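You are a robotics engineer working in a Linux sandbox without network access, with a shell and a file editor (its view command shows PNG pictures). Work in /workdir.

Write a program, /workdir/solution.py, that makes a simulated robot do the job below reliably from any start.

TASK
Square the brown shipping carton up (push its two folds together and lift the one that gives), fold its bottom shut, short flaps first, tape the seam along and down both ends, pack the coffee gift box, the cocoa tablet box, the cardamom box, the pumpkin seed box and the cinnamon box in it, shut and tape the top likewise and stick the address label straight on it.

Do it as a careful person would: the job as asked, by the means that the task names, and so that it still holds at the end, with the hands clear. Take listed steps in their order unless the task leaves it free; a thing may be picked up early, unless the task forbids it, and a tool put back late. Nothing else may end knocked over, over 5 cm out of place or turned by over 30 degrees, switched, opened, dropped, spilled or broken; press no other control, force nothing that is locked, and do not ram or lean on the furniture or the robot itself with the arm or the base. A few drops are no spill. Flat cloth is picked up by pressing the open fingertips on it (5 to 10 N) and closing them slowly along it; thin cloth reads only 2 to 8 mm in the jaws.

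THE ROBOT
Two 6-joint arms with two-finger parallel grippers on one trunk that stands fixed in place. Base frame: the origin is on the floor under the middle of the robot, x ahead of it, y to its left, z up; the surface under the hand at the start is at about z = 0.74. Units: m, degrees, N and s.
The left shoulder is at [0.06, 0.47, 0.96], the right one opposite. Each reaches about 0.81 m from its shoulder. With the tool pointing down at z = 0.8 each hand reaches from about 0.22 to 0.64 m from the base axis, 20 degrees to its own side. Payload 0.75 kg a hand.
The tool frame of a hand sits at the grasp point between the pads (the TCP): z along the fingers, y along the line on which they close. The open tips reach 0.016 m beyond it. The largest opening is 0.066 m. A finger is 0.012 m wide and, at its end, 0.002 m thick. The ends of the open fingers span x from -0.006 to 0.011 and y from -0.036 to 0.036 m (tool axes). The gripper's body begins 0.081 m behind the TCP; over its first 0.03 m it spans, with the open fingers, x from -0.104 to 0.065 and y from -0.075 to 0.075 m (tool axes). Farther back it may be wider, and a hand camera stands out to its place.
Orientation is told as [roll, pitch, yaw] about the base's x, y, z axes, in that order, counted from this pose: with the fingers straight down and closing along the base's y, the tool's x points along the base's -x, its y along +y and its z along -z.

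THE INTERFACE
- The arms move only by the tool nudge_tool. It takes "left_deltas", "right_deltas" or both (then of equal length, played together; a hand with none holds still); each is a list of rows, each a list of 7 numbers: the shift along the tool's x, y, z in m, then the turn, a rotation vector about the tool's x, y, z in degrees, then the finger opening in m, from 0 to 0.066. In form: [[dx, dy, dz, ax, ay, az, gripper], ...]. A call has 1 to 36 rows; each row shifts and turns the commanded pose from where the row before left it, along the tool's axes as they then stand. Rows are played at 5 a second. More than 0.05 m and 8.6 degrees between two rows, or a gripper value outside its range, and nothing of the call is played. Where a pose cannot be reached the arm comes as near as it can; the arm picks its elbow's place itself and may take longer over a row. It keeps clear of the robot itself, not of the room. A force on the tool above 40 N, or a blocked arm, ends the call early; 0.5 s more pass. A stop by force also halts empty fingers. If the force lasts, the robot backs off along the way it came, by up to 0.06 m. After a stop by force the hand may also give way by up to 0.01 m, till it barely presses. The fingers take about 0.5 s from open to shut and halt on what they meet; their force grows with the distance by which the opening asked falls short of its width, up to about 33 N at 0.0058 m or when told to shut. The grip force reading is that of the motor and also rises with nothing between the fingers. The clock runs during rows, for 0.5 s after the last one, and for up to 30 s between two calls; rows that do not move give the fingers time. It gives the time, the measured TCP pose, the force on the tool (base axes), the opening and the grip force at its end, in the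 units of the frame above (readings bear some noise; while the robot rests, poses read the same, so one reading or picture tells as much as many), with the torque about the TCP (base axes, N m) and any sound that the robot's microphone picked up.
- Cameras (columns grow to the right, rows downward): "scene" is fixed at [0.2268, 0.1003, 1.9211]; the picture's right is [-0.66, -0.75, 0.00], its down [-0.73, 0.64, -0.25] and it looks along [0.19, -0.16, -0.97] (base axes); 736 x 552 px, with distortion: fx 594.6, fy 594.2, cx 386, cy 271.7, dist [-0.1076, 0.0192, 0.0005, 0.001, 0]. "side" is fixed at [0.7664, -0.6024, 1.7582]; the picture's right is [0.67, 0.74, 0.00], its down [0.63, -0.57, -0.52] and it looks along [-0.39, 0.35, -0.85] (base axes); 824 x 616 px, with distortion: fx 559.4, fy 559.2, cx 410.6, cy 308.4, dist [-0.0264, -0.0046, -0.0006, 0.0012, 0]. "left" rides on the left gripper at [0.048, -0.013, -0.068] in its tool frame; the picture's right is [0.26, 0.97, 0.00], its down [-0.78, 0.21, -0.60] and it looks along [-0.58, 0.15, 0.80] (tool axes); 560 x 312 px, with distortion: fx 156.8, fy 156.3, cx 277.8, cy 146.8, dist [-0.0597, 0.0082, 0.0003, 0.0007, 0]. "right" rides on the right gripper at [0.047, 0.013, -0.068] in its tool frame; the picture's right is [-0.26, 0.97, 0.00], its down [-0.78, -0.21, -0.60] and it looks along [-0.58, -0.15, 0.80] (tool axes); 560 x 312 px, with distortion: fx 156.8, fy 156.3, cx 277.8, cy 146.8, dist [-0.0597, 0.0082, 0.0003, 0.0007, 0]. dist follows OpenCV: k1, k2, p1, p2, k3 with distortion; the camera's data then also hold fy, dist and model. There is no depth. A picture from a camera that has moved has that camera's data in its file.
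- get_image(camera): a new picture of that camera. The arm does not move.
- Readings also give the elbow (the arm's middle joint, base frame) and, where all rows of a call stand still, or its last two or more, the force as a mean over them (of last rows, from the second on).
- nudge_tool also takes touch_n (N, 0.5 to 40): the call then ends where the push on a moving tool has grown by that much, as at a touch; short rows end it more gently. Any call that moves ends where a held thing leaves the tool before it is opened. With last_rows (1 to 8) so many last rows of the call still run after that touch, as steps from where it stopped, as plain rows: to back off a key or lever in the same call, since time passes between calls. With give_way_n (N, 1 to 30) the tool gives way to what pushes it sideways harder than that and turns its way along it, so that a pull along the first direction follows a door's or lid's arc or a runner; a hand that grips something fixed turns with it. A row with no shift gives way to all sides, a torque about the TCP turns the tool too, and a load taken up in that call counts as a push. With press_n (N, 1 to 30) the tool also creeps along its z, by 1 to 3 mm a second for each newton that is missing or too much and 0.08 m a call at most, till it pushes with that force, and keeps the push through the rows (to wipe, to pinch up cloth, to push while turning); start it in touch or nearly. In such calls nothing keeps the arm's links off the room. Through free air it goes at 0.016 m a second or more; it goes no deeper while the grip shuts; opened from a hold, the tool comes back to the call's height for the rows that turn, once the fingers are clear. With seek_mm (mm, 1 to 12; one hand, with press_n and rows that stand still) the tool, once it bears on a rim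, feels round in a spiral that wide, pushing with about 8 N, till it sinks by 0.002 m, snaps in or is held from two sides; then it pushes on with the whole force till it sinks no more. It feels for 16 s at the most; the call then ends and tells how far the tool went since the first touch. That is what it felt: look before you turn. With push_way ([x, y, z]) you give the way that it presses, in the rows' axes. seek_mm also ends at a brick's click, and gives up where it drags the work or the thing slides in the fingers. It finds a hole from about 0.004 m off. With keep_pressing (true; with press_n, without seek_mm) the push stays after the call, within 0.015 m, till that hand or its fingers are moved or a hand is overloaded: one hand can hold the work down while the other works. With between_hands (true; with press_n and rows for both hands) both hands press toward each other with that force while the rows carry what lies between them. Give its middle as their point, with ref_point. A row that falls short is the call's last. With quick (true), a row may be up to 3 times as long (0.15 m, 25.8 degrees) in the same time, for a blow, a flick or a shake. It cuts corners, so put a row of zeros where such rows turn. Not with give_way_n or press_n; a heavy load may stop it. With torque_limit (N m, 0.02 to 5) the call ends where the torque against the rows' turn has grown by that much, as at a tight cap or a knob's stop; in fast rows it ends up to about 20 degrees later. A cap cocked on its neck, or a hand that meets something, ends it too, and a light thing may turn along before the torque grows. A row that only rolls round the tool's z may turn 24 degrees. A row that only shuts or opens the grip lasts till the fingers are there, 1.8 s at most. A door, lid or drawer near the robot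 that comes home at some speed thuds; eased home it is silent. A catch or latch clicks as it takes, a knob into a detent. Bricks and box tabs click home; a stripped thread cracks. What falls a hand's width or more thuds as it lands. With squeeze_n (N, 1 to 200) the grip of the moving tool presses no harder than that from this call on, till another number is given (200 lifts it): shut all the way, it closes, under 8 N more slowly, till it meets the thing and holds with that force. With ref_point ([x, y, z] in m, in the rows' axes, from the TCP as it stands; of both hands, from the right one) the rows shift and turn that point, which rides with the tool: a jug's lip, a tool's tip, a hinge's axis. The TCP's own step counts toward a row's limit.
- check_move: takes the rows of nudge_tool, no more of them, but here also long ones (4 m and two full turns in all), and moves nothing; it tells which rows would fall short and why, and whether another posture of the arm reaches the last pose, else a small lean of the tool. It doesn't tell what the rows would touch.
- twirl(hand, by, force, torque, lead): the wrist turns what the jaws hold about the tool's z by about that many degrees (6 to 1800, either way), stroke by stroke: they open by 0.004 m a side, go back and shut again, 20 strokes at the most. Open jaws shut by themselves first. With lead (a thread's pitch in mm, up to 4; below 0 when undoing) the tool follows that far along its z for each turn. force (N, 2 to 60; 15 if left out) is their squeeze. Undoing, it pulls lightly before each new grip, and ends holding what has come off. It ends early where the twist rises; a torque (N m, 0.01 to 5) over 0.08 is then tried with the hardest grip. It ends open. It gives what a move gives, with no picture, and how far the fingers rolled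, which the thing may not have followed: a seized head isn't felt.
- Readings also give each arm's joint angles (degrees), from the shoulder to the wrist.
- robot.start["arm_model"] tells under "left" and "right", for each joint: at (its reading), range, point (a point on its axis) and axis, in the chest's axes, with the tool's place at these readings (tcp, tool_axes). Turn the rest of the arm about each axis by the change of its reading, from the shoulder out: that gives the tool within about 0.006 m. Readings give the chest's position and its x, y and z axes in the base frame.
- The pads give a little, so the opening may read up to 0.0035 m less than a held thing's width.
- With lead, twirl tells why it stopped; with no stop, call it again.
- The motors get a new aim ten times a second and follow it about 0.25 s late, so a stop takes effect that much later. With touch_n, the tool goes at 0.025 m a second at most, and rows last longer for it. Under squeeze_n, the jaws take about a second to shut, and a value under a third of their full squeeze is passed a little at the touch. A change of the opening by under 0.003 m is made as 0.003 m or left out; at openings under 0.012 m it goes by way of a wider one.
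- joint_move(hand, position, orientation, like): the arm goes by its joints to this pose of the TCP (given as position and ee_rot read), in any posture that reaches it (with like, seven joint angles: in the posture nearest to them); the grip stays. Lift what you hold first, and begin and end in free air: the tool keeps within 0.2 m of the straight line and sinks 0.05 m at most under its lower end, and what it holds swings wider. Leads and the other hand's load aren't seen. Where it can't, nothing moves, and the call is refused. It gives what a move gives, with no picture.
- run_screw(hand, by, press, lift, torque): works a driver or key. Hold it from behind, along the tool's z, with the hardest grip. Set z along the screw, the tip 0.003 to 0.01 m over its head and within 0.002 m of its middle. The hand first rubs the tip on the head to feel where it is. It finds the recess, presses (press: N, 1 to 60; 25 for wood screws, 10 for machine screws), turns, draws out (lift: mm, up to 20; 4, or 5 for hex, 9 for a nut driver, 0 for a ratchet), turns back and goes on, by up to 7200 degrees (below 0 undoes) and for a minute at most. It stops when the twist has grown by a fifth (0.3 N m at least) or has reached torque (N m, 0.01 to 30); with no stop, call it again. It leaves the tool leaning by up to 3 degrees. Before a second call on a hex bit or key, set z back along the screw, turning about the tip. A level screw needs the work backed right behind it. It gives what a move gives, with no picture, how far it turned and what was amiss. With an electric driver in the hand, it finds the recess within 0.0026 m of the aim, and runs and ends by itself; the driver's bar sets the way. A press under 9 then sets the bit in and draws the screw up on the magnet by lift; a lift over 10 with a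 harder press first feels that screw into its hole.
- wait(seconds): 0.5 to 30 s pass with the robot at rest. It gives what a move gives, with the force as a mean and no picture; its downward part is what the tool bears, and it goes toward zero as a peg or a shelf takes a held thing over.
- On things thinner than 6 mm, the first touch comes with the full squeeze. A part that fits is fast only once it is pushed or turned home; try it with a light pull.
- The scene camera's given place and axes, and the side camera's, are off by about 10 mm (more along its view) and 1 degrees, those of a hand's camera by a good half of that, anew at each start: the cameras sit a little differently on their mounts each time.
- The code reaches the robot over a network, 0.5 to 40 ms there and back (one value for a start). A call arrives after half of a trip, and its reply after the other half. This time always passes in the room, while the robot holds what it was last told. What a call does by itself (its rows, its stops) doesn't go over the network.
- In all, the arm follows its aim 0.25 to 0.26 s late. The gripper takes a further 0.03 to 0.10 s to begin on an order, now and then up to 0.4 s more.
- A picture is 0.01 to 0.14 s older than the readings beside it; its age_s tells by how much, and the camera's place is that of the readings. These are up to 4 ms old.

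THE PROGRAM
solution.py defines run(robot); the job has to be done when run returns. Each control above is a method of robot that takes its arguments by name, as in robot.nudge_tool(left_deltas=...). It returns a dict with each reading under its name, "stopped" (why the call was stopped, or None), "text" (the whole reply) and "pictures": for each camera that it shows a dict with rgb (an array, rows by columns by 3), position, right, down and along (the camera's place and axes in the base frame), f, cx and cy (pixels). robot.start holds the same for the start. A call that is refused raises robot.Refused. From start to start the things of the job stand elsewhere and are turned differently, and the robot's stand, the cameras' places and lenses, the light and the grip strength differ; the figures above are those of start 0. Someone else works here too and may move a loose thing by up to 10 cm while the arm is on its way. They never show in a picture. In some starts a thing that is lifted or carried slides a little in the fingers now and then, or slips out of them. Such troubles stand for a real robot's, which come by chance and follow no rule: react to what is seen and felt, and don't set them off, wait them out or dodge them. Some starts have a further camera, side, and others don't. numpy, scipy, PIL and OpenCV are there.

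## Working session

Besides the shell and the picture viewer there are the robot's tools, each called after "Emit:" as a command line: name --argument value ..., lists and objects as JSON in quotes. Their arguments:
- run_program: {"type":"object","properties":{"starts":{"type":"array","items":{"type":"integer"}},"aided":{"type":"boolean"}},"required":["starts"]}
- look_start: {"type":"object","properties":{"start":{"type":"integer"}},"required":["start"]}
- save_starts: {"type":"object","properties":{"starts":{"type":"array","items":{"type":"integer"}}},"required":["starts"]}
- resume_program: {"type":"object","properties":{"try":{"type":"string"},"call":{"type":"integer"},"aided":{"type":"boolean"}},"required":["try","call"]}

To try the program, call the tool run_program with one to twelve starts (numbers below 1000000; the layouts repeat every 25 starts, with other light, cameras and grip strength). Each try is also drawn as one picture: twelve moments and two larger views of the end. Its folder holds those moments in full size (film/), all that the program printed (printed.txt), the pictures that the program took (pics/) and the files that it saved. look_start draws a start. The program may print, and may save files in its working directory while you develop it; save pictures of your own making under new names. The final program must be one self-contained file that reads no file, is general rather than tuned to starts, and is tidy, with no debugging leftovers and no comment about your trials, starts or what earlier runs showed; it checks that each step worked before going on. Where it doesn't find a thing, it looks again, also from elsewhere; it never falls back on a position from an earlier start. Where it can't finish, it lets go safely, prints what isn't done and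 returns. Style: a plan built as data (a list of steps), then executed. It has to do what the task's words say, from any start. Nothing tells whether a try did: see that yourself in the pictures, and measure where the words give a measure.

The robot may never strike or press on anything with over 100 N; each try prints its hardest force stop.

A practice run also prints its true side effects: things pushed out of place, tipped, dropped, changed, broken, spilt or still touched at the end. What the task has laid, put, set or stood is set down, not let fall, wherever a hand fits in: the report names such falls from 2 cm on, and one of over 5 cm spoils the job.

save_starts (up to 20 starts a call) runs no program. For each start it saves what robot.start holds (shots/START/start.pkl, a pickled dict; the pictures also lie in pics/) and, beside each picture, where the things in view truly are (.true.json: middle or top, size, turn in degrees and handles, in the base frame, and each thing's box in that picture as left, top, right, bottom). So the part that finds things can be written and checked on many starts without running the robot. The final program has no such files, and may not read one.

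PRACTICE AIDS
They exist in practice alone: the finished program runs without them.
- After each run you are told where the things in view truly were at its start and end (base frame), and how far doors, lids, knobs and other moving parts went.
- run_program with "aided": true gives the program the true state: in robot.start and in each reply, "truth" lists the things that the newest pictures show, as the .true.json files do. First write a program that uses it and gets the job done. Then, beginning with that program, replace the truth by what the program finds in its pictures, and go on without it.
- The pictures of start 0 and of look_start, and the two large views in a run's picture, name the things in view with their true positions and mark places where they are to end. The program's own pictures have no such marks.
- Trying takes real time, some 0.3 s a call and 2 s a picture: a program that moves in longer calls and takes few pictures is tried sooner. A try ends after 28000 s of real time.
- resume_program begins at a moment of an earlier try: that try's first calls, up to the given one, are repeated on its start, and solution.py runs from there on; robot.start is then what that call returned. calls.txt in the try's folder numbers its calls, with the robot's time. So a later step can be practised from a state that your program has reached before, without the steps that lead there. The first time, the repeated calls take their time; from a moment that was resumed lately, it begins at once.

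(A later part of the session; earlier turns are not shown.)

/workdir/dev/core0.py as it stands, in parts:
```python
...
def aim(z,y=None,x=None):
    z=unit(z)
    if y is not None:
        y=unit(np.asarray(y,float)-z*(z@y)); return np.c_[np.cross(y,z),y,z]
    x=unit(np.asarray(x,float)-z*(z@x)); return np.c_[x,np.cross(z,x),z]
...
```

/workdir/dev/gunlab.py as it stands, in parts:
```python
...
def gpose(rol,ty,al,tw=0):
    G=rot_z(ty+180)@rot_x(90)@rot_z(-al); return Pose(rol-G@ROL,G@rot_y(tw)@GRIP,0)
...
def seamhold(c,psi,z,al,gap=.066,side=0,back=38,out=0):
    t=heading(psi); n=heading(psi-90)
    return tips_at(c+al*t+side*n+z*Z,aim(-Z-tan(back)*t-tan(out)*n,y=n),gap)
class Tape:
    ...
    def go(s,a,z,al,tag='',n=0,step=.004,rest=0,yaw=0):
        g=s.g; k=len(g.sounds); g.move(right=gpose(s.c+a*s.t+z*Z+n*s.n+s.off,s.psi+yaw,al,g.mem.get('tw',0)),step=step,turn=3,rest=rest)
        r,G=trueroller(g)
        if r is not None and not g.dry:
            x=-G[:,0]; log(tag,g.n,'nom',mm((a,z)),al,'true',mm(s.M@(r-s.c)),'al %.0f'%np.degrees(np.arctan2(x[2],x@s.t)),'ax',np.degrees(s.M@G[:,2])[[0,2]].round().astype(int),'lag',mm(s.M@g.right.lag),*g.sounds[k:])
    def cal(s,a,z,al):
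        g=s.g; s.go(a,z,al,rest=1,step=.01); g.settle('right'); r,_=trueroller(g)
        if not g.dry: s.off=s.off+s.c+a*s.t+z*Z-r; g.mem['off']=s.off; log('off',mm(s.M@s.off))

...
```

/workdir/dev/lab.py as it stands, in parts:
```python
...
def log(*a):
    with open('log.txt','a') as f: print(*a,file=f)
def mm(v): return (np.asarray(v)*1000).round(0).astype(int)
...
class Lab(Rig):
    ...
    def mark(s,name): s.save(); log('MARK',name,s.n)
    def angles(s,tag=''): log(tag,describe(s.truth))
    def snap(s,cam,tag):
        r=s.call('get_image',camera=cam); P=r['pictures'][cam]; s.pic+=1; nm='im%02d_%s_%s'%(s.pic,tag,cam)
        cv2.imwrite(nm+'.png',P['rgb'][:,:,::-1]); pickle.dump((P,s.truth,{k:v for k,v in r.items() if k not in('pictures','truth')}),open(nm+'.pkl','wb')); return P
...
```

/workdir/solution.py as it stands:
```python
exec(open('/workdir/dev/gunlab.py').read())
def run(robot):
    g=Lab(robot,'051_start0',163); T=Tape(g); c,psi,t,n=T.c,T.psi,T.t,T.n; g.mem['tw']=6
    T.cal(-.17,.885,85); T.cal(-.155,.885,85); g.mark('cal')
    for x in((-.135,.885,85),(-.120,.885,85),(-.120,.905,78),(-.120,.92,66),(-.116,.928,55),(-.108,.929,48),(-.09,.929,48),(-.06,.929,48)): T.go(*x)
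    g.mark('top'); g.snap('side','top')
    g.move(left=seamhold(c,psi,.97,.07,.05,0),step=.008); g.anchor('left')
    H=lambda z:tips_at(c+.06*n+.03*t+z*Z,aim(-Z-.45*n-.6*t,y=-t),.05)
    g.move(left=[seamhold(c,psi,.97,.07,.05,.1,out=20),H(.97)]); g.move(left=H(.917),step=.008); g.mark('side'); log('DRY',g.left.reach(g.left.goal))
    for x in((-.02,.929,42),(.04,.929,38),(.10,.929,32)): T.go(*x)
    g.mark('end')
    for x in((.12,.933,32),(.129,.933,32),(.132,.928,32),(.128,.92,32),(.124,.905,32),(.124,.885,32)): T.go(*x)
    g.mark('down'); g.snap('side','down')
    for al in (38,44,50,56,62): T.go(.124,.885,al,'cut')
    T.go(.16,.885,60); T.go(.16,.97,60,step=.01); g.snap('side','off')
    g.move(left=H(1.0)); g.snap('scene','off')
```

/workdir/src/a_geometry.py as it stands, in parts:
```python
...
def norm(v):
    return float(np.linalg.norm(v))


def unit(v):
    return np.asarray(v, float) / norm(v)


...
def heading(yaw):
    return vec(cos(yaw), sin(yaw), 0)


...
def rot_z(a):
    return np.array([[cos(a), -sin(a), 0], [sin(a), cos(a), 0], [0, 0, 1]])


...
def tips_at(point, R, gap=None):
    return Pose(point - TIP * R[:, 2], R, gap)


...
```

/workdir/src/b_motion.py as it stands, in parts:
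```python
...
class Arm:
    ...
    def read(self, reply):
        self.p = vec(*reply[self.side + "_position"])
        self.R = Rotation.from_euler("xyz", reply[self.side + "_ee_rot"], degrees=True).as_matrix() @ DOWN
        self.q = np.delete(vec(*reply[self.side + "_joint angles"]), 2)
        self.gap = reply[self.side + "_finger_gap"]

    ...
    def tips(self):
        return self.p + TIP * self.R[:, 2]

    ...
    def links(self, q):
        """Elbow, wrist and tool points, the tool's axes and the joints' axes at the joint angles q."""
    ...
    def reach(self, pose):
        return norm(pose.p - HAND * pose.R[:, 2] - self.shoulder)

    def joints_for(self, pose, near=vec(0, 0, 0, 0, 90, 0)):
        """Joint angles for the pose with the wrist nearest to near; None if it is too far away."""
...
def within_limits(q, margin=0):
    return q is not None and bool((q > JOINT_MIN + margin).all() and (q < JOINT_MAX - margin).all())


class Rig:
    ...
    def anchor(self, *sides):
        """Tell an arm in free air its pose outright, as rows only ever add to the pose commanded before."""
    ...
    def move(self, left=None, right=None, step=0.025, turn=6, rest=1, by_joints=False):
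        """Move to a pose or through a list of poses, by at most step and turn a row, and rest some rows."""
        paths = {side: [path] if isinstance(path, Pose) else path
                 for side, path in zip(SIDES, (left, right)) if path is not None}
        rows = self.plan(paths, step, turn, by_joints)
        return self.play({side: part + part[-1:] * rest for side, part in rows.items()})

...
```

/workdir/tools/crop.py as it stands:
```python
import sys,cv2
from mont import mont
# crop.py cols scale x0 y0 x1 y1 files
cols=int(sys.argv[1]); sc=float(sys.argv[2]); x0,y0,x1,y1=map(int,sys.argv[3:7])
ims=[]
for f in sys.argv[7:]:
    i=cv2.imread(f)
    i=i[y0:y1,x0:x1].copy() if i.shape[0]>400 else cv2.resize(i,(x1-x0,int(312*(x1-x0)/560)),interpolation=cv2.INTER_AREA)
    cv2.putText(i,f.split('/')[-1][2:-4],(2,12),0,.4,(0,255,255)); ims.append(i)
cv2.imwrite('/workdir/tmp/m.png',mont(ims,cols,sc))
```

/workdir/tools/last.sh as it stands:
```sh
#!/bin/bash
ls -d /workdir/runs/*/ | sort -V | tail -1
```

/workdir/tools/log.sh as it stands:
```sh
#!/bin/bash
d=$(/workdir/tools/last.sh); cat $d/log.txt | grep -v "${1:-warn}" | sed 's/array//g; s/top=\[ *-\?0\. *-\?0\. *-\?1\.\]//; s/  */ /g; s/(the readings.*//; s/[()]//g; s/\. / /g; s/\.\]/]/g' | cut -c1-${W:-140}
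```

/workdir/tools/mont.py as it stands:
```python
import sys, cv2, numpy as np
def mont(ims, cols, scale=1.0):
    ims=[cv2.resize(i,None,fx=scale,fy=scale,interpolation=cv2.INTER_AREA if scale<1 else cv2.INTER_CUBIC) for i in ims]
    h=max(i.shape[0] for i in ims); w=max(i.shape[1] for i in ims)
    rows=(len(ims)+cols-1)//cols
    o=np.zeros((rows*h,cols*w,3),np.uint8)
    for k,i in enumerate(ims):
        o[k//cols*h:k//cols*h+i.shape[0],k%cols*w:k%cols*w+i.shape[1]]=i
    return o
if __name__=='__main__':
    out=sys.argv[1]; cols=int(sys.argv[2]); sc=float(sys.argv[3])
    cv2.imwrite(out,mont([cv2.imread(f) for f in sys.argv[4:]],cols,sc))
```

View /workdir/tmp/m.png

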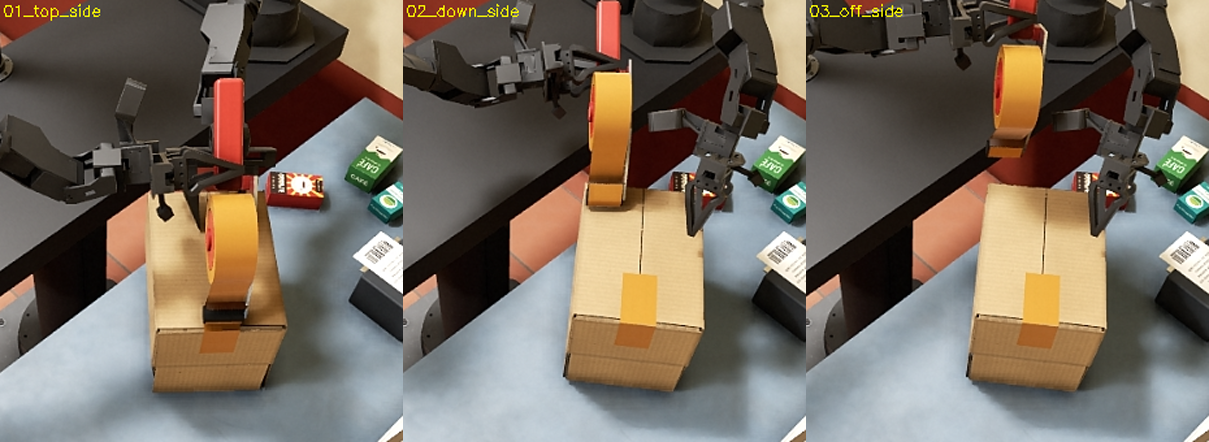

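```bash
cd /workdir && cat dev/geo.py dev/truth.py && cat tools/dry.py && cat dev/sqx.py dev/fold.py
```

```text
"""clearance checks for designing poses"""
from core0 import *
def boxpts(x0,x1,y0,y1,z0,z1,h=.012):
    a=[np.linspace(u,v,max(2,int((v-u)/h)+2)) for u,v in((x0,x1),(y0,y1),(z0,z1))]
    G=np.stack(np.meshgrid(*a,indexing='ij'),-1); m=np.ones(G.shape[:3],bool); m[1:-1,1:-1,1:-1]=0; return G[m]
def hand_parts(side,g):
    s=SG[side]; F=[]
    for z in np.arange(.016,-.082,-.008):
        w=min(.029,.006+(.016-z)*.33); o=min(.027,.002+(.016-z)*.4)
        F+=[(x,k*(g/2+y),z) for x in(-w,0,w) for y in(0,o) for k in(-1,1)]
    F=np.array(F)
    return dict(tip=F[F[:,2]>-.012],finger=F[F[:,2]<=-.012],rail=boxpts(-.025,.025,-.075,.075,-.107,-.081),motor=boxpts(-.045,.03,-.027,.027,-.225,-.1),
      d405=boxpts(-.113,-.04,-.023,.023,-.145,-.098),cam=boxpts(.03,.065,min(0,.03*s),max(0,.03*s),-.1,-.075))
def arm_pts(side,q):
    s=SG[side]; A=Rz(s*q[0]); F=A@Ry(q[1]+q[2]); e=SH[side]+A@Ry(q[1])@V(.06,0,.3); w=e+.3*F[:,2]
    return np.r_[np.linspace(SH[side],e,16),np.linspace(e,w,20)]
def panels(R,t,th,fl={}):
    """name -> (centre, axes(3x3 cols), half sizes)"""
    d=V(0,-cd(th),sd(th)); X=V(1,0,0); Y=V(0,1,0); A=V(0,-.12,.0015); B=V(0,.12,.0015); P={}
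    for n,c,e,h,hh in(('f',V(0,0,.0015),Y,.12,.051),('b',V(0,0,.0015)+.17*d,-Y,.12,.051),('r',A+.085*d,-d,.085,.047),('l',B+.085*d,d,.085,.047)):
        nin=np.cross(X,e); P[n]=(t+R@c,R@np.c_[X,e,nin],V(hh,h,.002))
        for m,s in(('b',-1),('t',1)):
            a=fl.get(n+m,0); u=s*X*cd(a)+nin*sd(a)
            P[n+m]=(t+R@(c+s*hh*X+.0425*u),R@np.c_[u,e,np.cross(u,e)],V(.0425,h-.002,.002))
    return P
def boxdist(X,b):
    d=np.abs((X-b[0])@b[1])-b[2]; return np.linalg.norm(np.maximum(d,0),axis=1)+np.minimum(d.max(1),0)
FIX={'table':(V(.65,0,.70),np.eye(3),V(.43,1,.04)),'plate':(V(-.1,0,.80),np.eye(3),V(.27,.7,.03))}
def clear(side,pose,B,lim=.012,skip=('tip',),q=None):
    p,R,g=pose; out=[]; B={**B,**FIX}
    parts={n:p+X@R.T for n,X in hand_parts(side,.066 if g is None else g).items() if n not in skip}
    q=ik(side,p,R,q)
    if q is None: return ['UNREACH']
    if not ok(q): out.append('LIMIT%s'%q.round(0))
    for n,X in parts.items():
        for m,b in B.items():
            d=boxdist(X,b).min()
            if d<lim: out.append('%s-%s:%.0f'%(n,m,d*1000))
    X=arm_pts(side,q)[8:]
    for m,b in B.items():
        d=boxdist(X,b).min()-.03
        if d<lim: out.append('arm-%s:%.0f'%(m,d*1000))
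    return out
def allpts(side,pose):
    p,R,g=pose; return np.vstack([p+X@R.T for X in hand_parts(side,.066 if g is None else g).values()])
def hands_gap(L,Rr):
    from scipy.spatial import cKDTree
    return cKDTree(allpts('left',L)).query(allpts('right',Rr))[0].min()
def reach(side,pose): return np.linalg.norm(pose[0]-.1997*pose[1][:,2]-SH[side])
def world(g):
    B={}; C=carton_truth(g.truth)
    if C: g.mem['C']=C
    C=g.mem.get('C')
    if C: B=panels(C['R'],C['t'],C['th'],C['fl'])
    for n,t in g.truth.items():
        if n.endswith('box') or n.endswith('feeder'): B[n[:4]]=(V(*t['centre']),Rz(t['yaw']),V(*t['size'])/2)
    return B
class Rig2(Rig):
    warn=True
    def play(s,paths,**kw):
        if s.warn:
            B=world(s)
            for k,v in paths.items():
                W={}
                for i in range(0,len(v),2):
                    for c in clear(k,v[i],B,.004,q=s.q(k)):
                        a,_,b=c.partition(':'); 
                        if a not in W or (b and int(b)<W[a][0]): W[a]=(int(b or 0),i)
                if W: s.log('   warn',s.n+1,k[0],' '.join('%s:%d@%d'%(a,*b) for a,b in W.items())[:200])
        return Rig.play(s,paths,**kw)
def resumed2(robot,run,call):
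    g=resumed(robot,run,call); g.__class__=Rig2; return g
"""development only: the carton's full pose from the aided truth"""
import numpy as np
from scipy.spatial.transform import Rotation as Rot
from scipy.optimize import least_squares
def carton_truth(T):
    T={k.replace('brown shipping ',''):v for k,v in T.items()}
    th=None
    for n in('right wall','left wall','back wall'):
        if 'carton '+n in T: th=T['carton '+n]['now']; th=180-th if n=='back wall' else th; break
    def model(th):
        t=np.radians(th); d=np.array([0,-np.cos(t),np.sin(t)]); nr=np.array([0,-np.sin(t),-np.cos(t)]); z0=.0015; h=.0018
        A=np.array([0,-.12,z0]); B=np.array([0,.12,z0]); C=A+.17*d; D=B+.17*d; X=np.array([1.,0,0]); Y=np.array([0,1.,0])
        W={'front':(np.zeros(3),.051,Y),'back':((C+D)/2+[0,0,h],.051,-Y),'right':(A+.085*d+h*nr,.047,-d),'left':(B+.085*d-h*nr,.047,d)}
        P=[];Q=[]
        def add(a,b): P.append(a);Q.append(b)
        def addv(a,b): VP.append(a);VQ.append(b)
        VP=[];VQ=[]
        if 'carton' in T: add(np.zeros(3),T['carton']['centre'])
        if 'carton inside' in T: add(np.array([-.045,0,.0865]),T['carton inside']['top'])
        for n,(c,x,ax) in W.items():
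            t=T.get('carton %s wall'%n)
            if t: add(c,t['centre']); add({'right':A,'back':C,'left':D}[n],t['pivot']); addv(-X,t['axis'])
            for e,s in(('bottom',-1),('top',1)):
                t=T.get('carton %s %s flap'%(n,e))
                if t: add(c+s*x*X,t['pivot']); addv(-s*ax,t['axis'])
        return map(np.array,(P,Q,VP,VQ))
    def fit(th):
        P,Q,VP,VQ=model(th)
        if len(P)<2 or len(VP)<1: return None
        R=Rot.align_vectors(np.r_[Q-Q.mean(0),VQ*.1],np.r_[P-P.mean(0),VP*.1])[0].as_matrix(); t=Q.mean(0)-R@P.mean(0)
        return np.abs(P@R.T+t-Q).mean()+.1*np.abs(VP@R.T-VQ).mean(),R,t,th
    F=[f for f in map(fit,[th] if th is not None else np.arange(2,178,1.)) if f]
    if not F: return None
    e,R,t,th=min(F,key=lambda f:f[0])
    fl={''.join(w[0] for w in n.split()[1:3]):v['now'] for n,v in T.items() if n.endswith('flap')}
    c=t+R@np.array([0,-.085*np.cos(np.radians(th)),.0015+.085*np.sin(np.radians(th))])
    return dict(R=R,t=t,c=c,th=th,fl=fl,err=e)
def describe(T):
    C=carton_truth(T); s=''
    if C:
        R=C['R']; s='th=%.1f c=%s top=%s long=%s '%(C['th'],C['c'].round(3),R[:,0].round(2),R[:,1].round(2))+' '.join('%s=%.0f'%(k,v) for k,v in sorted(C['fl'].items(),key=lambda kv:kv[0][::-1]) if abs(v)>.5 or C['th']>20)
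    return s
def gun_truth(T):
    t=T.get('red tape gun')
    if not t: return None
    c=np.array(t['centre']); h=np.array(t['handles'][0]); return dict(c=c,h=h,d=(c-h)/np.linalg.norm(c-h),tilt=t['tilt'],yaw=t['yaw'],z=t['foot_top_z'])
"""kinematic dry run of solution.py (world frozen): catches reach errors"""
import warnings; warnings.simplefilter('ignore')
import sys,os,runpy,pickle,glob,shutil; sys.path.insert(0,'/workdir/dev')
from core0 import *
class Mock:
    class Refused(Exception): pass
    def __init__(s): s.load(pickle.load(open('/workdir/shots/%s/start.pkl'%(sys.argv[1] if len(sys.argv)>1 else 0),'rb'))); s.start['truth']=json.load(open('/workdir/shots/%s/pics/000_side.true.json'%(sys.argv[1] if len(sys.argv)>1 else 0)))['things']
    def load(s,r,cmd=None):
        s.start=s.r=dict(r); s.c={k:[V(*r[k+'_position']),rpy2R(r[k+'_ee_rot'])] if cmd is None else list(cmd[k][:2]) for k in SG}
    def dry(s,run,call,D):
        c=[d for d in D if d[1].get('n',0)<=call and 'truth' in d[1]]
        if c: s.load(c[-1][1],c[-1][0] if 'arms' not in c[-1][0] else {k:v['sent'] for k,v in c[-1][0]['arms'].items()})
        else:
            P,T,r=pickle.load(open(os.environ['IM'],'rb')); r['truth']=list(T.values()); s.load(r,[d for d in D if d[1]['time_s']<=r['time_s']+.05][-1][0])
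    def out(s,**k):
        r=dict(s.r,stopped=None,text='',**k)
        for k in SG:
            q=ik(k,*s.c[k],np.delete(V(*s.r[k+'_joint angles']),2))
            r[k+'_position']=list(s.c[k][0]); r[k+'_ee_rot']=list(R2rpy(s.c[k][1]))
            if q is not None: r[k+'_joint angles']=list(np.insert(q,2,0))
        s.r=r; return r
    def nudge_tool(s,**kw):
        for k in SG:
            for d in kw.get(k+'_deltas',[]):
                assert np.linalg.norm(d[:3])<=.05 and np.linalg.norm(d[3:6])<=8.6,d
                p,R=s.c[k]; s.c[k]=[p+R@V(*d[:3]),R@vr(d[3:6])]; s.out()
        return s.out()
    def joint_move(s,hand,position,orientation,like=None):
        s.c[hand]=[V(*position),rpy2R(orientation)]
        if like is not None: s.r[hand+'_joint angles']=like
        return s.out()
    def get_image(s,camera): return s.out(pictures={camera:{'rgb':np.zeros((4,4,3),np.uint8)}})
    def wait(s,seconds): return s.out()
shutil.rmtree('/workdir/tmp/dry',ignore_errors=True); os.makedirs('/workdir/tmp/dry'); os.chdir('/workdir/tmp/dry')
try: runpy.run_path('/workdir/solution.py')['run'](Mock()); print('dry ok')
except Exception as e:
    import traceback; print([ (f.lineno,f.name) for f in traceback.extract_tb(e.__traceback__)[1:]],repr(e))
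os.system("grep -E 'warn|DRY' log.txt | cut -c1-160 | head -%s"%os.environ.get('N',12))
from core0 import *
def frame(g):
    C=carton_truth(g.truth); c=C['t'].copy(); c[2]=0; return c,Rz(np.degrees(np.arctan2(C['R'][1,0],C['R'][0,0])))
def pop(g):
    c,M=frame(g)
    RL=M@aim([0,-sd(15),-cd(15)],x=[0,1,0]); RR=lambda l:M@aim([0,sd(l),-cd(l)],x=[0,-1,0]); op=.04
    L=lambda d,z,x=0:tip(c+M@V(x,.12+d,z),RL,op); R=lambda d,z,x=0:tip(c+M@V(x,-.29-d,z),RR(0),op)
    g.go(left=L(.02,.80),right=R(.015,.82),joint=True)
    g.go(left=L(.02,.76),right=R(.012,.76)); g.go(left=L(.02,.738),right=R(.012,.738),hold=1,v=.004)
    g.go(left=L(-.014,.737,-.012),right=R(-.022,.742,-.005),v=.004,hold=3); g.angles('push'); g.show()
    for z in (.012,.024,.036,.048):
        g.go(right=R(-.022-z*.4,.742+z,-.005),v=.004,hold=2); g.angles('  z %.3f F %.0f'%(g.p('right')[2],g.F('right')[1]))
    if carton_truth(g.truth)['th']<4: return False
    g.go(left=L(0,.737,-.004),right=R(-.02,.80),v=.004); g.angles('relax')
    def arc(a,r,l=0,dz=0): return tip(c+M@V(0,-.12-.17*cd(a)+r,.745+.17*sd(a)+dz),RR(l),op)
    for a,r,l,dz in((25,.012,0,0),(45,.005,0,-.003),(55,0,10,-.008)):
        g.go(right=arc(a,r,l,dz),v=.005,hold=1); g.angles('  a%d F %.0f %.0f'%(a,g.F('left')[1],g.F('right')[1]))
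    g.mark('pop'); return True
def pinch(R,t,th,side,tau=30,s=.09,back=0,g=.05,x=-.112):
    d=V(0,-cd(th),sd(th)); p=V(x,.12 if side=='left' else -.12,.0015)+s*d
    z=V(cd(tau),0,0)-sd(tau)*d; Q=aim(z,x=-d)
    return (t+R@(p-back*z),R@Q,g)
def backgrip(th,psi=45,pitch=10,back=0,g=.04,x=-.114,y=None,flip=1):
    """tool pose in the carton frame for pinching the back bottom flap"""
    p=V(x,-.085*cd(th) if y is None else y,.0033+.17*sd(th)); z=V(cd(psi)*cd(pitch),sd(psi)*cd(pitch),-sd(pitch))
    Q=aim(z,x=flip*V(sd(psi),-cd(psi),0)); return p-back*z,Q,g
def inw(R,t,P): return (t+R@P[0],R@P[1],P[2])
def corners(C,h=0):
    R,t,th=C['R'],C['t'],C['th']; d=V(0,-cd(th),sd(th)); A=V(h,-.12,.0015); B=V(h,.12,.0015)
    return dict(A=t+R@A,B=t+R@B,C=t+R@(A+.17*d),D=t+R@(B+.17*d))
def hd(a): return V(cd(a),sd(a),0)
def yawof(v): return np.degrees(np.arctan2(v[1],v[0]))
def lean(yaw,pitch,across=True,flip=1):
    """tool pointing toward yaw, pitch below level; across: fingers side by side"""
    z=hd(yaw)*cd(pitch)-V(0,0,sd(pitch))
    return aim(z,y=flip*hd(yaw+90)) if across else aim(z,y=flip*(hd(yaw)*sd(pitch)+V(0,0,cd(pitch))))
def diag(th): return np.sqrt(.24**2+.17**2+2*.24*.17*cd(th))
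from sqx import *
from geo import *
Z=V(0,0,1)
def standing(g,*exp):
    if exp and type(g.robot).__name__=='Mock': g.warn=False; return exp
    C=carton_truth(g.truth); return V(*C['c'][:2],0),yawof(C['R'][:,1]),C['th']
def shortpinch(c,psi,th,side,z,gap,tilt,s=0,flip=1):
    """pinch of a short flap of the carton standing on its top flaps; tilt: wrist toward the front wall"""
    d=hd(psi-180+th); p=c+(.12 if side=='left' else -.12)*hd(psi)+s*d+z*Z
    return (p,aim(-Z*cd(tilt)+d*sd(tilt),x=flip*d),gap)
def flaptip(c,out,half,zh,a,r,off=0,along=0):
    """point on a flap whose wall faces yaw out"""
    n=hd(out); return c+half*n+zh*Z+r*(Z*cd(a)-n*sd(a))+(off+.002)*(n*cd(a)+Z*sd(a))+along*hd(out+90)
def toward(side,p,deg):
    """tool z leaning so that the wrist goes toward the shoulder"""
    u=SH[side]-p; u[2]=0; return -Z*cd(deg)-unit(u)*sd(deg)
def comfy(side,ptip,x,maxr=.575,z0=None):
    for deg in range(0,60,2):
        z=toward(side,ptip,deg) if z0 is None else unit(z0+toward(side,ptip,deg)+Z)
        if np.linalg.norm(ptip-.2157*z-SH[side])<maxr: break
    return aim(z,x=x)
def shortpush(c,psi,zh,a,r,off=0,dz=0,gap=.066,al=0):
    T={}
    for k,out in(('left',psi),('right',psi+180)):
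        p=flaptip(c,out,.12,zh,a,r,off+.005*cd(min(a,90)),al)+dz*Z
        T[k]=tip(p,comfy(k,p,-hd(out)),gap)
    return T
def longpush(c,psi,zh,a,r,off=0,dz=0,along=(0,0)):
    T={}
    for k,out,al in(('left',psi-90,along[0]),('right',psi+90,along[1])):
        p=flaptip(c,out,.085,zh,a,r,off+.005*cd(min(a,90)))+dz*Z+al*hd(psi)
        T[k]=tip(p,comfy(k,p,-hd(out)),0)
    return T
def seq(L): return {k:[t[k] for t in L] for k in L[0]}
def push(c,out,half,zh,a,r,pitch,off=0,dz=0,gap=.066,al=0):
    p=flaptip(c,out,half,zh,a,r,off+.005*abs(sd(pitch-a)),al)+dz*Z
    return tip(p,lean(out+180,pitch),gap)
def straddle(c,psi,th,zh,a,r,off=0,dz=0,gap=.03,pitch=70):
    f=c-.085*hd(psi-180+th); T={}
    for k,out in(('left',psi),('right',psi+180)):
        T[k]=push(f,out,.12,zh,a,r,pitch,off,dz,gap)
    return T
def deep(c,psi,zh,a,r,off=0,dz=0,pitch=82,sides=('left','right')):
    T={}
    for k,out in(('left',psi),('right',psi+180)):
        p=flaptip(c,out,.12,zh,a,r,off+.005*abs(sd(pitch-a)))+dz*Z
        if k in sides: T[k]=tip(p,lean(out+180,pitch,flip=-1),0)
    return T
def longs(c,psi,zh,a,r,off=0,dz=0,pitch=42):
    T={}
    for k,out,yw in(('left',psi-90,psi+180),('right',psi+90,psi)):
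        p=flaptip(c,out,.085,zh,a,r,off+np.interp(a,[0,30,90],[.012,.003,.004]))+dz*Z
        T[k]=tip(p,lean(yw,pitch),0)
    return T
def err(g): g.log('     e',[((g.p(k)-g.cmd[k][0])*1000).round(0) for k in SG],[g.F(k).round(0) for k in SG])
def longpinch(c,psi,z,gap,s=.05,tilt=30):
    T={}
    for k,sg in(('left',1),('right',-1)):
        e=sg*hd(psi); t=tilt if k=='left' else -8
        T[k]=(c+sg*.085*hd(psi-90)+(s*.6 if k=='left' else .03)*e+z*Z,aim(-Z*cd(t)-e*sd(t),x=e),gap)
    return T
def longs2(c,psi,zh,a,r,off=0,dz=0):
    T={}; o=np.interp(a,[0,45,90],[28,22,12])
    p=flaptip(c,psi-90,.085,zh,a,r,off+.002)+dz*Z; z=unit(-Z-np.tan(np.radians(38))*hd(psi)-np.tan(np.radians(o))*hd(psi-90))
    T['left']=tip(p,aim(z,y=hd(psi-90)),0)
    p=flaptip(c,psi+90,.085,zh,a,r,off+.004)+dz*Z
    T['right']=tip(p,lean(psi-90,90-o-8),0)
    return T
def seamhold(c,psi,z,al,gap=.066,side=0,back=38,out=0,flip=1):
    """left fingertips across the seam"""
    t=hd(psi); n=hd(psi-90); zz=unit(-Z-np.tan(np.radians(back))*t-np.tan(np.radians(out))*n)
    return tip(c+al*t+side*n+z*Z,aim(zz,y=flip*n),gap)
def reachz(side,ptip,z,way,maxr=.565):
    """lean z further along way until the wrist is within reach"""
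    for d in np.arange(0,1.5,.02):
        zz=unit(unit(z)-d*way)
        if np.linalg.norm(ptip-.2157*zz-SH[side])<maxr: break
    return zz
def longs3(c,psi,zh,a,r,off=0,dz=0,al=0):
    T={}; o=np.interp(a,[0,45,90],[28,24,14]); t=hd(psi); n=hd(psi-90)
    p=flaptip(c,psi-90,.085,zh,a,r,off+.002)+dz*Z+al*t; z=unit(-Z-np.tan(np.radians(25))*t-np.tan(np.radians(o))*n)
    T['left']=tip(p,aim(reachz('left',p,z,t),y=n),0)
    p=flaptip(c,psi+90,.085,zh,a,r,off+.004)+dz*Z-al*t
    T['right']=tip(p,lean(psi-90,90-o-8),0)
    return T
```

```bash
cd /workdir && cat > dev/clash.py <<'EOF'
"""clearance checks (new library)"""
def boxpts(x0,x1,y0,y1,z0,z1,h=.012):
    a=[np.linspace(u,v,max(2,int((v-u)/h)+2)) for u,v in((x0,x1),(y0,y1),(z0,z1))]
    G=np.stack(np.meshgrid(*a,indexing='ij'),-1); m=np.ones(G.shape[:3],bool); m[1:-1,1:-1,1:-1]=0; return G[m]
def hand_parts(s,g):
    F=[]
    for z in np.arange(.016,-.082,-.008):
        w=min(.029,.006+(.016-z)*.33); o=min(.027,.002+(.016-z)*.4)
        F+=[(x,k*(g/2+y),z) for x in(-w,0,w) for y in(0,o) for k in(-1,1)]
    F=np.array(F)
    return dict(tip=F[F[:,2]>-.012],finger=F[F[:,2]<=-.012],rail=boxpts(-.025,.025,-.075,.075,-.107,-.081),motor=boxpts(-.045,.03,-.027,.027,-.225,-.1),
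      d405=boxpts(-.113,-.04,-.023,.023,-.145,-.098),cam=boxpts(.03,.065,min(0,.03*s),max(0,.03*s),-.1,-.075))
def gunpts():
    a=np.radians(np.arange(0,360,15)); ring=lambda c,r:np.array([(c[0]+r*np.cos(t),c[1]+r*np.sin(t),z) for t in a for z in(-.028,0,.028)])
    P=np.vstack([boxpts(-.0625,.0625,-.015,.015,-.012,.012),ring((.124,.024),.054),ring((.23,-.028),.02),boxpts(.06,.24,-.04,0,-.028,.028)])
    return (P-vec(.045,0,0))@(DOWN@rot_z(180))
def body(arm,P,gun=False):
    D={n:P.p+X_@P.R.T for n,X_ in hand_parts(arm.sign,.066 if P.gap is None else P.gap).items()}
    q=arm.joints_for(P)
    if q is not None:
        e,w,*_=arm.links(q); u=unit(w-e); a=unit(np.cross(u,vec(.3,.5,.8))); b=np.cross(u,a)
        D['fore']=np.array([p+.035*(a*cos(t)+b*sin(t)) for p in np.linspace(e,w,16) for t in range(0,360,45)])
    if gun: D['gun']=P.p+gunpts()@P.R.T
    return D
def gap2(L,R,gun=False):
    A=body(Arm('left'),L); B=body(Arm('right'),R,gun); best=(9,'','')
    for n,x in A.items():
        T=cKDTree(x)
        for m,y in B.items(): best=min(best,(T.query(y)[0].min(),n,m))
    return '%.0f %s-%s'%(best[0]*1000,*best[1:])
def boxdist(X_,b):
    d=np.abs((X_-b[0])@b[1])-b[2]; return np.linalg.norm(np.maximum(d,0),axis=1)+np.minimum(d.max(1),0)
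FIX={'table':(vec(.65,0,.70),np.eye(3),vec(.43,1,.04)),'plate':(vec(-.1,0,.80),np.eye(3),vec(.27,.7,.03))}
def panels(R,t,th,fl={}):
    d=vec(0,-cos(th),sin(th)); A=vec(0,-.12,.0015); B=vec(0,.12,.0015); P={}
    for n,c,e,h,hh in(('f',vec(0,0,.0015),Y,.12,.051),('b',vec(0,0,.0015)+.17*d,-Y,.12,.051),('r',A+.085*d,-d,.085,.047),('l',B+.085*d,d,.085,.047)):
        nin=np.cross(X,e); P[n]=(t+R@c,R@np.c_[X,e,nin],vec(hh,h,.002))
        for m,s in(('b',-1),('t',1)):
            a=fl.get(n+m,0); u=s*X*cos(a)+nin*sin(a)
            P[n+m]=(t+R@(c+s*hh*X+.0425*u),R@np.c_[u,e,np.cross(u,e)],vec(.0425,h-.002,.002))
    return P
def clear(side,P,B={},lim=.012,skip=('tip',),gun=False):
    arm=Arm(side); q=arm.joints_for(P); out=[]
    if q is None: return ['UNREACH']
    if not within_limits(q,3): out.append('LIMIT%s'%q.round(0))
    for n,x in body(arm,P,gun).items():
        if n in skip: continue
        for m,b in {**B,**FIX}.items():
            d=boxdist(x,b).min()
            if d<lim: out.append('%s-%s:%.0f'%(n,m,d*1000))
    return out
EOF
echo "exec(open('/workdir/dev/clash.py').read())" >> dev/lab.py
cat > tmp/t1.py <<'EOF'
exec(open('/workdir/dev/gunlab.py').read())
L=Arm('left');Rr=Arm('right')
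for c,psi in((vec(.419,-.068,0),138),(vec(.43,-.068,0),150)):
  t=heading(psi); n=heading(psi-90)
  for name,H in (('seam',seamhold(c,psi,.93,.05,.05)),('seam55',seamhold(c,psi,.93,.08,.05,back=55)),('old',tips_at(c+.06*n+.03*t+.93*Z,aim(-Z-.45*n-.6*t,y=-t),.05)),
     ('new',tips_at(c+.062*n+.03*t+.93*Z,aim(-Z-.5*n-.4*t,y=t),.05)),('new2',tips_at(c+.065*n+.0*t+.93*Z,aim(-Z-.7*n-.4*t,y=t),.05)),('yn',tips_at(c+.065*n+.0*t+.93*Z,aim(-Z-.7*n-.7*t,y=n),0))):
    print(name,'reach %.3f'%L.reach(H),L.joints_for(H).round(0),[gap2(H,gpose(c+a*t+z*Z,psi,al),True) for a,z,al in((-.14,.93,60),(-.09,.949,48),(-.06,.949,48),(0,.949,40),(.06,.949,36),(.14,.949,32),(.14,.885,32))])
  print([ (round(Rr.reach(P),3),Rr.joints_for(P).round(0)) for P in [gpose(c+a*t+z*Z,psi,al) for a,z,al in((-.14,.885,85),(-.09,.949,48),(.14,.949,32),(.14,.885,32),(.14,.885,60))]])
EOF
python tmp/t1.py
```

```text
seam reach 0.492 [ 62.  27.  83. -21.  36.  33.] ['63 d405-rail', '6 d405-finger', '2 d405-finger', '1 d405-tip', '1 motor-gun', '2 cam-gun', '3 cam-gun']
seam55 reach 0.414 [ 65.  19. 105. -82.  19.  95.] ['118 d405-rail', '64 d405-rail', '40 d405-finger', '1 d405-tip', '1 motor-gun', '0 motor-gun', '2 rail-gun']
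old reach 0.514 [ 45.  31.  75.  28.  46. -96.] ['83 rail-gun', '32 d405-gun', '4 d405-gun', '1 d405-gun', '3 d405-gun', '23 finger-gun', '30 rail-gun']
new reach 0.546 [43. 37. 63. 28. 61. 86.] ['78 rail-gun', '25 cam-gun', '17 cam-gun', '14 cam-gun', '15 cam-gun', '36 finger-gun', '44 rail-gun']
new2 reach 0.577 [40. 47. 47. 36. 70. 85.] ['64 cam-gun', '36 cam-gun', '34 cam-gun', '30 tip-gun', '31 tip-gun', '64 finger-gun', '74 rail-gun']
yn reach 0.534 [ 41.  37.  68.  42.  49. -32.] ['77 d405-gun', '35 rail-gun', '21 rail-gun', '21 rail-gun', '20 rail-gun', '57 cam-gun', '65 rail-gun']
[(0.387, array([ 24.,  12., 112., -38., -41.,  26.])), (0.369, array([ 51.,   4., 116.,   5., -30., -46.])), (0.456, array([  88.,   24.,   94., -119.,   47.,   71.])), (0.445, array([  88.,   30.,   97., -126.,   52.,   82.])), (0.411, array([ 80.,  18., 106.,  48., -45., -68.]))]
seam reach 0.514 [ 65.  31.  75. -30.  45.  51.] ['63 d405-rail', '6 d405-finger', '2 d405-finger', '1 d405-tip', '1 motor-gun', '2 cam-gun', '3 cam-gun']
seam55 reach 0.445 [ 70.  24.  97. -72.  34.  95.] ['118 d405-rail', '64 d405-rail', '40 d405-finger', '1 d405-tip', '1 motor-gun', '0 motor-gun', '2 rail-gun']
old reach 0.499 [ 47.  28.  81.  19.  38. -78.] ['83 rail-gun', '32 d405-gun', '4 d405-gun', '1 d405-gun', '3 d405-gun', '23 finger-gun', '30 rail-gun']
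new reach 0.526 [45. 32. 71. 24. 52. 99.] ['78 rail-gun', '25 cam-gun', '17 cam-gun', '14 cam-gun', '15 cam-gun', '36 finger-gun', '44 rail-gun']
new2 reach 0.549 [41. 39. 61. 35. 57. 93.] ['64 cam-gun', '36 cam-gun', '34 cam-gun', '30 tip-gun', '31 tip-gun', '64 finger-gun', '74 rail-gun']
yn reach 0.509 [ 43.  32.  77.  38.  37. -21.] ['77 d405-gun', '35 rail-gun', '21 rail-gun', '21 rail-gun', '20 rail-gun', '57 cam-gun', '65 rail-gun']
[(0.444, array([ 21.,  22.,  97., -59., -47.,  44.])), (0.379, array([ 42.,   6., 114., -33., -34., -14.])), (0.387, array([ 86.,  12., 112.,  41., -42., -91.])), (0.374, array([ 86.,  20., 115.,  34., -51., -81.])), (0.359, array([ 75.,  10., 119.,  23., -41., -48.]))]
```

```bash
cd /workdir && cat > solution.py <<'EOF'
exec(open('/workdir/dev/gunlab.py').read())
def run(robot):
    g=Lab(robot,'051_start0',163); T=Tape(g); c,psi,t,n=T.c,T.psi,T.t,T.n; g.mem['tw']=6
    log('DRY left',mm(T.M@(g.left.tips-c)),mm(g.left.sent.p-g.left.p))
    g.left.goal=Pose(g.left.p,g.left.R,.05); g.left.goal_q=g.left.q; g.left.trim=np.zeros(6)
    g.move(left=seamhold(c,psi,g.left.tips[2],.08,.05,back=55),step=.004,turn=2); log('left',mm(T.M@(g.left.tips-c))); g.angles()
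    T.cal(-.17,.885,85); T.cal(-.16,.885,85); g.mark('cal')
    for x in((-.127,.885,85),(-.127,.92,72),(-.124,.932,58),(-.116,.936,50),(-.09,.935,48),(-.05,.935,46)): T.go(*x)
    g.mark('top'); g.snap('side','top')
    g.move(left=seamhold(c,psi,.965,.085,.05,0,back=55),step=.008); g.anchor('left')
    H=lambda z:tips_at(c+.066*n+.02*t+z*Z,aim(-Z-.75*n-.7*t,y=n),0)
    g.move(left=[seamhold(c,psi,.965,.085,0,.066,back=50,out=30),H(.965)]); g.move(left=H(.917),step=.008); g.mark('side'); log('DRY',g.left.reach(g.left.goal),mm(g.left.lag))
    for x in((-.02,.935,42),(.04,.935,38),(.10,.935,34)): T.go(*x)
    g.mark('end')
    for x in((.125,.938,32),(.14,.938,32),(.145,.93,32),(.138,.92,32),(.13,.905,32),(.128,.88,32)): T.go(*x)
    g.mark('down'); g.snap('side','down')
    for al in (38,44,50,56,62): T.go(.128,.88,al,'cut')
    T.go(.17,.88,60); T.go(.17,.97,60,step=.01); g.snap('side','off')
    g.move(left=H(1.0)); g.snap('scene','off')
EOF
python tools/dry.py
```

```text
DRY left [ 43  11 934] [ -6   3 -22]
DRY 0.5109668241199822 [2 0 7]
dry ok
```

Emit:
resume_program --try "051_start0" --call 163 --aided true

```text
start 0: the program ran to its end; ended at 327 s after 37 calls; force stops 0; side effects: enc carton back bottom is still touched; enc gun is still touched; picture: runs/053_start0/film.png
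truly, at the start (base frame, m): coffee gift box middle [0.403, 0.417, 0.76], turned -174.0 degrees; brown shipping carton inside top [0.425, -0.035, 0.828], turned -90.0 degrees; cocoa tablet box middle [0.345, 0.258, 0.758], turned -48.0 degrees; cardamom box middle [0.481, 0.371, 0.755], turned 174.0 degrees; pumpkin seed box middle [0.378, -0.599, 0.756], turned -132.0 degrees; cinnamon box middle [0.569, -0.592, 0.754], turned 11.0 degrees; address label middle [0.58, 0.21, 0.815], turned -90.0 degrees; brown shipping carton back bottom flap middle [0.376, -0.205, 0.752], turned to 0.0 degrees (shut 90.0, open 0.0); brown shipping carton left bottom flap middle [0.38, 0.0, 0.749], turned to 0.0 degrees (shut 90.0, open 0.0); brown shipping carton right bottom flap middle [0.38, -0.24, 0.745], turned to -0.0 degrees (shut 90.0, open 0.0); brown shipping carton back wall middle [0.47, -0.205, 0.752], turned to 178.0 degrees (shut 90.0, open 0.0); brown shipping carton right wall middle [0.47, -0.24, 0.745], turned to 2.0 degrees (shut 90.0, open 0.0); brown shipping carton front bottom flap middle [0.376, -0.035, 0.742], turned to 0.0 degrees (shut 90.0, open 0.0); brown shipping carton left wall middle [0.47, 0.0, 0.749], turned to 2.0 degrees (shut 90.0, open 0.0); brown shipping carton back top flap middle [0.564, -0.205, 0.752], turned to 0.0 degrees (shut 90.0, open 0.0); brown shipping carton right top flap middle [0.56, -0.24, 0.745], turned to -0.0 degrees (shut 90.0, open 0.0)
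truly, at the end (base frame, m): brown shipping carton middle [0.356, 0.119, 0.87], turned -124.0 degrees; coffee gift box middle [0.403, 0.417, 0.76], turned -174.0 degrees; brown shipping carton inside top [0.414, 0.08, 0.938], turned -124.0 degrees; cocoa tablet box middle [0.345, 0.258, 0.758], turned -48.0 degrees; cardamom box middle [0.481, 0.371, 0.755], turned 174.0 degrees; pumpkin seed box middle [0.378, -0.599, 0.756], turned -132.0 degrees; cinnamon box middle [0.569, -0.592, 0.754], turned 11.0 degrees; address label middle [0.58, 0.21, 0.815], turned -90.0 degrees; brown shipping carton back bottom flap middle [0.476, 0.03, 1.013], turned to -13.9 degrees (shut 90.0, open 0.0); red tape gun middle [0.291, 0.057, 1.109], turned -17.0 degrees; brown shipping carton right bottom flap middle [0.37, 0.011, 0.938], turned to 94.0 degrees (shut 90.0, open 0.0); brown shipping carton back wall middle [0.49, 0.021, 0.922], turned to 92.3 degrees (shut 90.0, open 0.0); brown shipping carton front bottom flap middle [0.343, 0.128, 0.962], turned to 15.3 degrees (shut 90.0, open 0.0); brown shipping carton left bottom flap middle [0.455, 0.143, 0.938], turned to 92.9 degrees (shut 90.0, open 0.0); brown shipping carton right wall middle [0.355, -0.032, 0.896], turned to 87.7 degrees (shut 90.0, open 0.0); brown shipping carton back top flap middle [0.514, 0.005, 0.832], turned to -1.2 degrees (shut 90.0, open 0.0)
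truly, parts that move: brown shipping carton back bottom flap turns from 90 (shut) to 0 (open) degrees: 0 at the start, -13.9 to 89.2 on the way, -13.9 at the end; brown shipping carton left bottom flap turns from 90 (shut) to 0 (open) degrees: 0 at the start, 0 to 93.5 on the way, 92.9 at the end; brown shipping carton right bottom flap turns from 90 (shut) to 0 (open) degrees: -0 at the start, -0 to 96.2 on the way, 94 at the end; brown shipping carton back wall turns from 90 (shut) to 0 (open) degrees: 178 at the start, 87.8 to 178 on the way, 92.3 at the end; brown shipping carton right wall turns from 90 (shut) to 0 (open) degrees: 2 at the start, 2 to 92.2 on the way, 87.7 at the end; brown shipping carton front bottom flap turns from 90 (shut) to 0 (open) degrees: 0 at the start, 0 to 90.5 on the way, 15.3 at the end; brown shipping carton left wall turns from 90 (shut) to 0 (open) degrees: 2 at the start, 2 to 92.1 on the way, 92.1 at the end; brown shipping carton back top flap turns from 90 (shut) to 0 (open) degrees: 0 at the start, -1.2 to 0 on the way, -1.2 at the end
```

```bash
cd /workdir && W=150 tools/log.sh | head -24; python tools/crop.py 3 1.0 330 60 640 400 runs/053_start0/im0*side.png
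```

```text
DRY left [ 43 11 934] [ -7 3 -21]
left [ 76 -3 952]
 th=90.6 c=[ 0.422 -0.064 0.876] long=[-0.75 0.66 0 ] bb=77 fb=74 lb=93 rb=94 lt=-1
 165 nom [-170 885] 85 true [-170 5 887] al 87 ax [ 1 -1] lag [0 0 5]
off [-1 -1 6]
 168 nom [-160 885] 85 true [-159 -2 881] al 88 ax [1 1] lag [-1 1 -7]
off [-3 -3 3]
MARK cal 169
 170 nom [-127 885] 85 true [-136 0 887] al 86 ax [ 1 -1] lag [-4 -2 2]
 171 nom [-127 920] 72 true [-133 -1 918] al 74 ax [ 1 -1] lag [-4 -2 0]
 172 nom [-124 932] 58 true [-129 1 931] al 60 ax [ 1 -1] lag [-4 0 2]
 173 nom [-116 936] 50 true [-124 2 937] al 52 ax [ 1 -1] lag [-6 0 5]
 174 nom [-90 935] 48 true [-99 3 936] al 49 ax [ 1 -2] lag [-5 -1 4]
 175 nom [-50 935] 46 true [-58 0 941] al 47 ax [ 1 -2] lag [-5 -2 7]
MARK top 175
MARK side 180
DRY 0.5109668241199822 [ 7 -3 45]
 181 nom [-20 935] 42 true [-50 7 947] al 40 ax [ 1 -4] lag [-20 0 9]
 182 nom [ 40 935] 38 true [-34 9 966] al 26 ax [ 2 -4] lag [-42 7 4]
STOP 183 stopped in row 13 right hand: the arm was blocked; the commanded pose is now the measure
 183 nom [100 935] 34 true [-33 6 967] al 24 ax [ 6 -3] lag [0 0 0]
MARK end 183
 184 nom [125 938] 32 true [ 53 19 1004] al 17 ax [-1 -6] lag [-37 8 27]
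 185 nom [140 938] 32 true [ 68 17 1010] al 15 ax [-1 -6] lag [-35 9 27]
```

View /workdir/tmp/m.png

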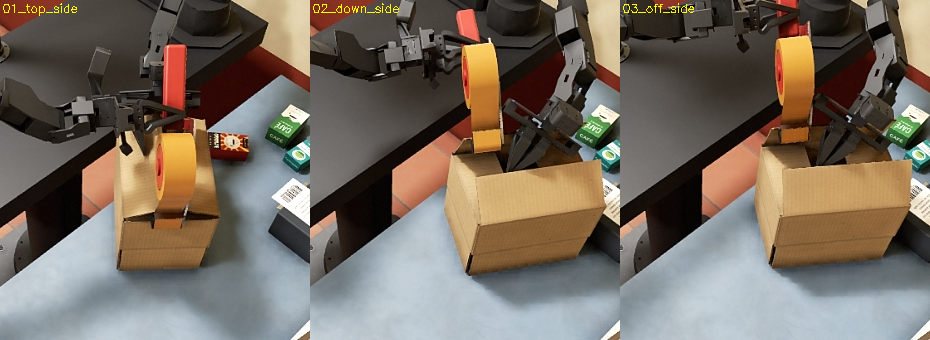

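```bash
cd /workdir && python - <<'EOF'
s=open('solution.py').read()
s=s.replace("g.left.goal=Pose(g.left.p,g.left.R,.05); g.left.goal_q=g.left.q; g.left.trim=np.zeros(6)","g.left.goal=Pose(g.left.p-.025*Z,g.left.R,.05); g.left.goal_q=g.left.joints_for(g.left.goal); g.left.trim=np.zeros(6)")
s=s.replace("seamhold(c,psi,g.left.tips[2],.08","seamhold(c,psi,.903,.08")
s=s.replace("H(.917)","H(.910)")
open('solution.py','w').write(s)
EOF
python tools/dry.py
```

```text
DRY left [ 43  11 934] [ -6   3 -22]
DRY 0.509539262881369 [2 0 7]
dry ok
```

Emit:
resume_program --try "051_start0" --call 163 --aided true

```text
start 0: the program ran to its end; ended at 322 s after 38 calls; force stops 0; side effects: enc gun is still touched; picture: runs/054_start0/film.png
truly, at the start (base frame, m): coffee gift box middle [0.403, 0.417, 0.76], turned -174.0 degrees; brown shipping carton inside top [0.425, -0.035, 0.828], turned -90.0 degrees; cocoa tablet box middle [0.345, 0.258, 0.758], turned -48.0 degrees; cardamom box middle [0.481, 0.371, 0.755], turned 174.0 degrees; pumpkin seed box middle [0.378, -0.599, 0.756], turned -132.0 degrees; cinnamon box middle [0.569, -0.592, 0.754], turned 11.0 degrees; address label middle [0.58, 0.21, 0.815], turned -90.0 degrees; brown shipping carton back bottom flap middle [0.376, -0.205, 0.752], turned to 0.0 degrees (shut 90.0, open 0.0); brown shipping carton left bottom flap middle [0.38, 0.0, 0.749], turned to 0.0 degrees (shut 90.0, open 0.0); brown shipping carton right bottom flap middle [0.38, -0.24, 0.745], turned to -0.0 degrees (shut 90.0, open 0.0); brown shipping carton back wall middle [0.47, -0.205, 0.752], turned to 178.0 degrees (shut 90.0, open 0.0); brown shipping carton right wall middle [0.47, -0.24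, 0.745], turned to 2.0 degrees (shut 90.0, open 0.0); brown shipping carton front bottom flap middle [0.376, -0.035, 0.742], turned to 0.0 degrees (shut 90.0, open 0.0); brown shipping carton left wall middle [0.47, 0.0, 0.749], turned to 2.0 degrees (shut 90.0, open 0.0); brown shipping carton back top flap middle [0.564, -0.205, 0.752], turned to 0.0 degrees (shut 90.0, open 0.0); brown shipping carton right top flap middle [0.56, -0.24, 0.745], turned to -0.0 degrees (shut 90.0, open 0.0)
truly, at the end (base frame, m): brown shipping carton middle [0.345, 0.007, 0.876], turned -61.0 degrees; coffee gift box middle [0.403, 0.417, 0.76], turned -174.0 degrees; brown shipping carton inside top [0.421, 0.049, 0.921], turned -61.0 degrees; cocoa tablet box middle [0.345, 0.258, 0.758], turned -48.0 degrees; cardamom box middle [0.481, 0.371, 0.755], turned 174.0 degrees; pumpkin seed box middle [0.378, -0.599, 0.756], turned -132.0 degrees; cinnamon box middle [0.569, -0.592, 0.754], turned 11.0 degrees; address label middle [0.58, 0.21, 0.815], turned -90.0 degrees; red tape gun middle [0.288, 0.072, 1.101], turned -1.0 degrees; brown shipping carton back bottom flap middle [0.47, 0.069, 0.953], turned to 53.4 degrees (shut 90.0, open 0.0); brown shipping carton right bottom flap middle [0.463, -0.022, 0.921], turned to 93.6 degrees (shut 90.0, open 0.0); brown shipping carton front bottom flap middle [0.347, 0.008, 0.97], turned to 3.0 degrees (shut 90.0, open 0.0); brown shipping carton right wall middle [0.482, -0.06, 0.876], turned to 87.7 degrees (shut 90.0, open 0.0); brown shipping carton left bottom flap middle [0.383, 0.114, 0.921], turned to 92.9 degrees (shut 90.0, open 0.0); brown shipping carton back wall middle [0.5, 0.086, 0.876], turned to 92.3 degrees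 (shut 90.0, open 0.0); brown shipping carton left wall middle [0.363, 0.152, 0.876], turned to 87.7 degrees (shut 90.0, open 0.0)
truly, parts that move: brown shipping carton back bottom flap turns from 90 (shut) to 0 (open) degrees: 0 at the start, 0 to 90.4 on the way, 53.4 at the end; brown shipping carton left bottom flap turns from 90 (shut) to 0 (open) degrees: 0 at the start, 0 to 93.5 on the way, 92.9 at the end; brown shipping carton right bottom flap turns from 90 (shut) to 0 (open) degrees: -0 at the start, -0 to 96.2 on the way, 93.6 at the end; brown shipping carton back wall turns from 90 (shut) to 0 (open) degrees: 178 at the start, 87.9 to 178 on the way, 92.3 at the end; brown shipping carton right wall turns from 90 (shut) to 0 (open) degrees: 2 at the start, 2 to 92.1 on the way, 87.7 at the end; brown shipping carton front bottom flap turns from 90 (shut) to 0 (open) degrees: 0 at the start, -15.3 to 90.5 on the way, 3 at the end; brown shipping carton left wall turns from 90 (shut) to 0 (open) degrees: 2 at the start, 2 to 92.1 on the way, 87.7 at the end; brown shipping carton back top flap turns from 90 (shut) to 0 (open) degrees: 0 at the start, 0 to 0 on the way, 0 at the end
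```

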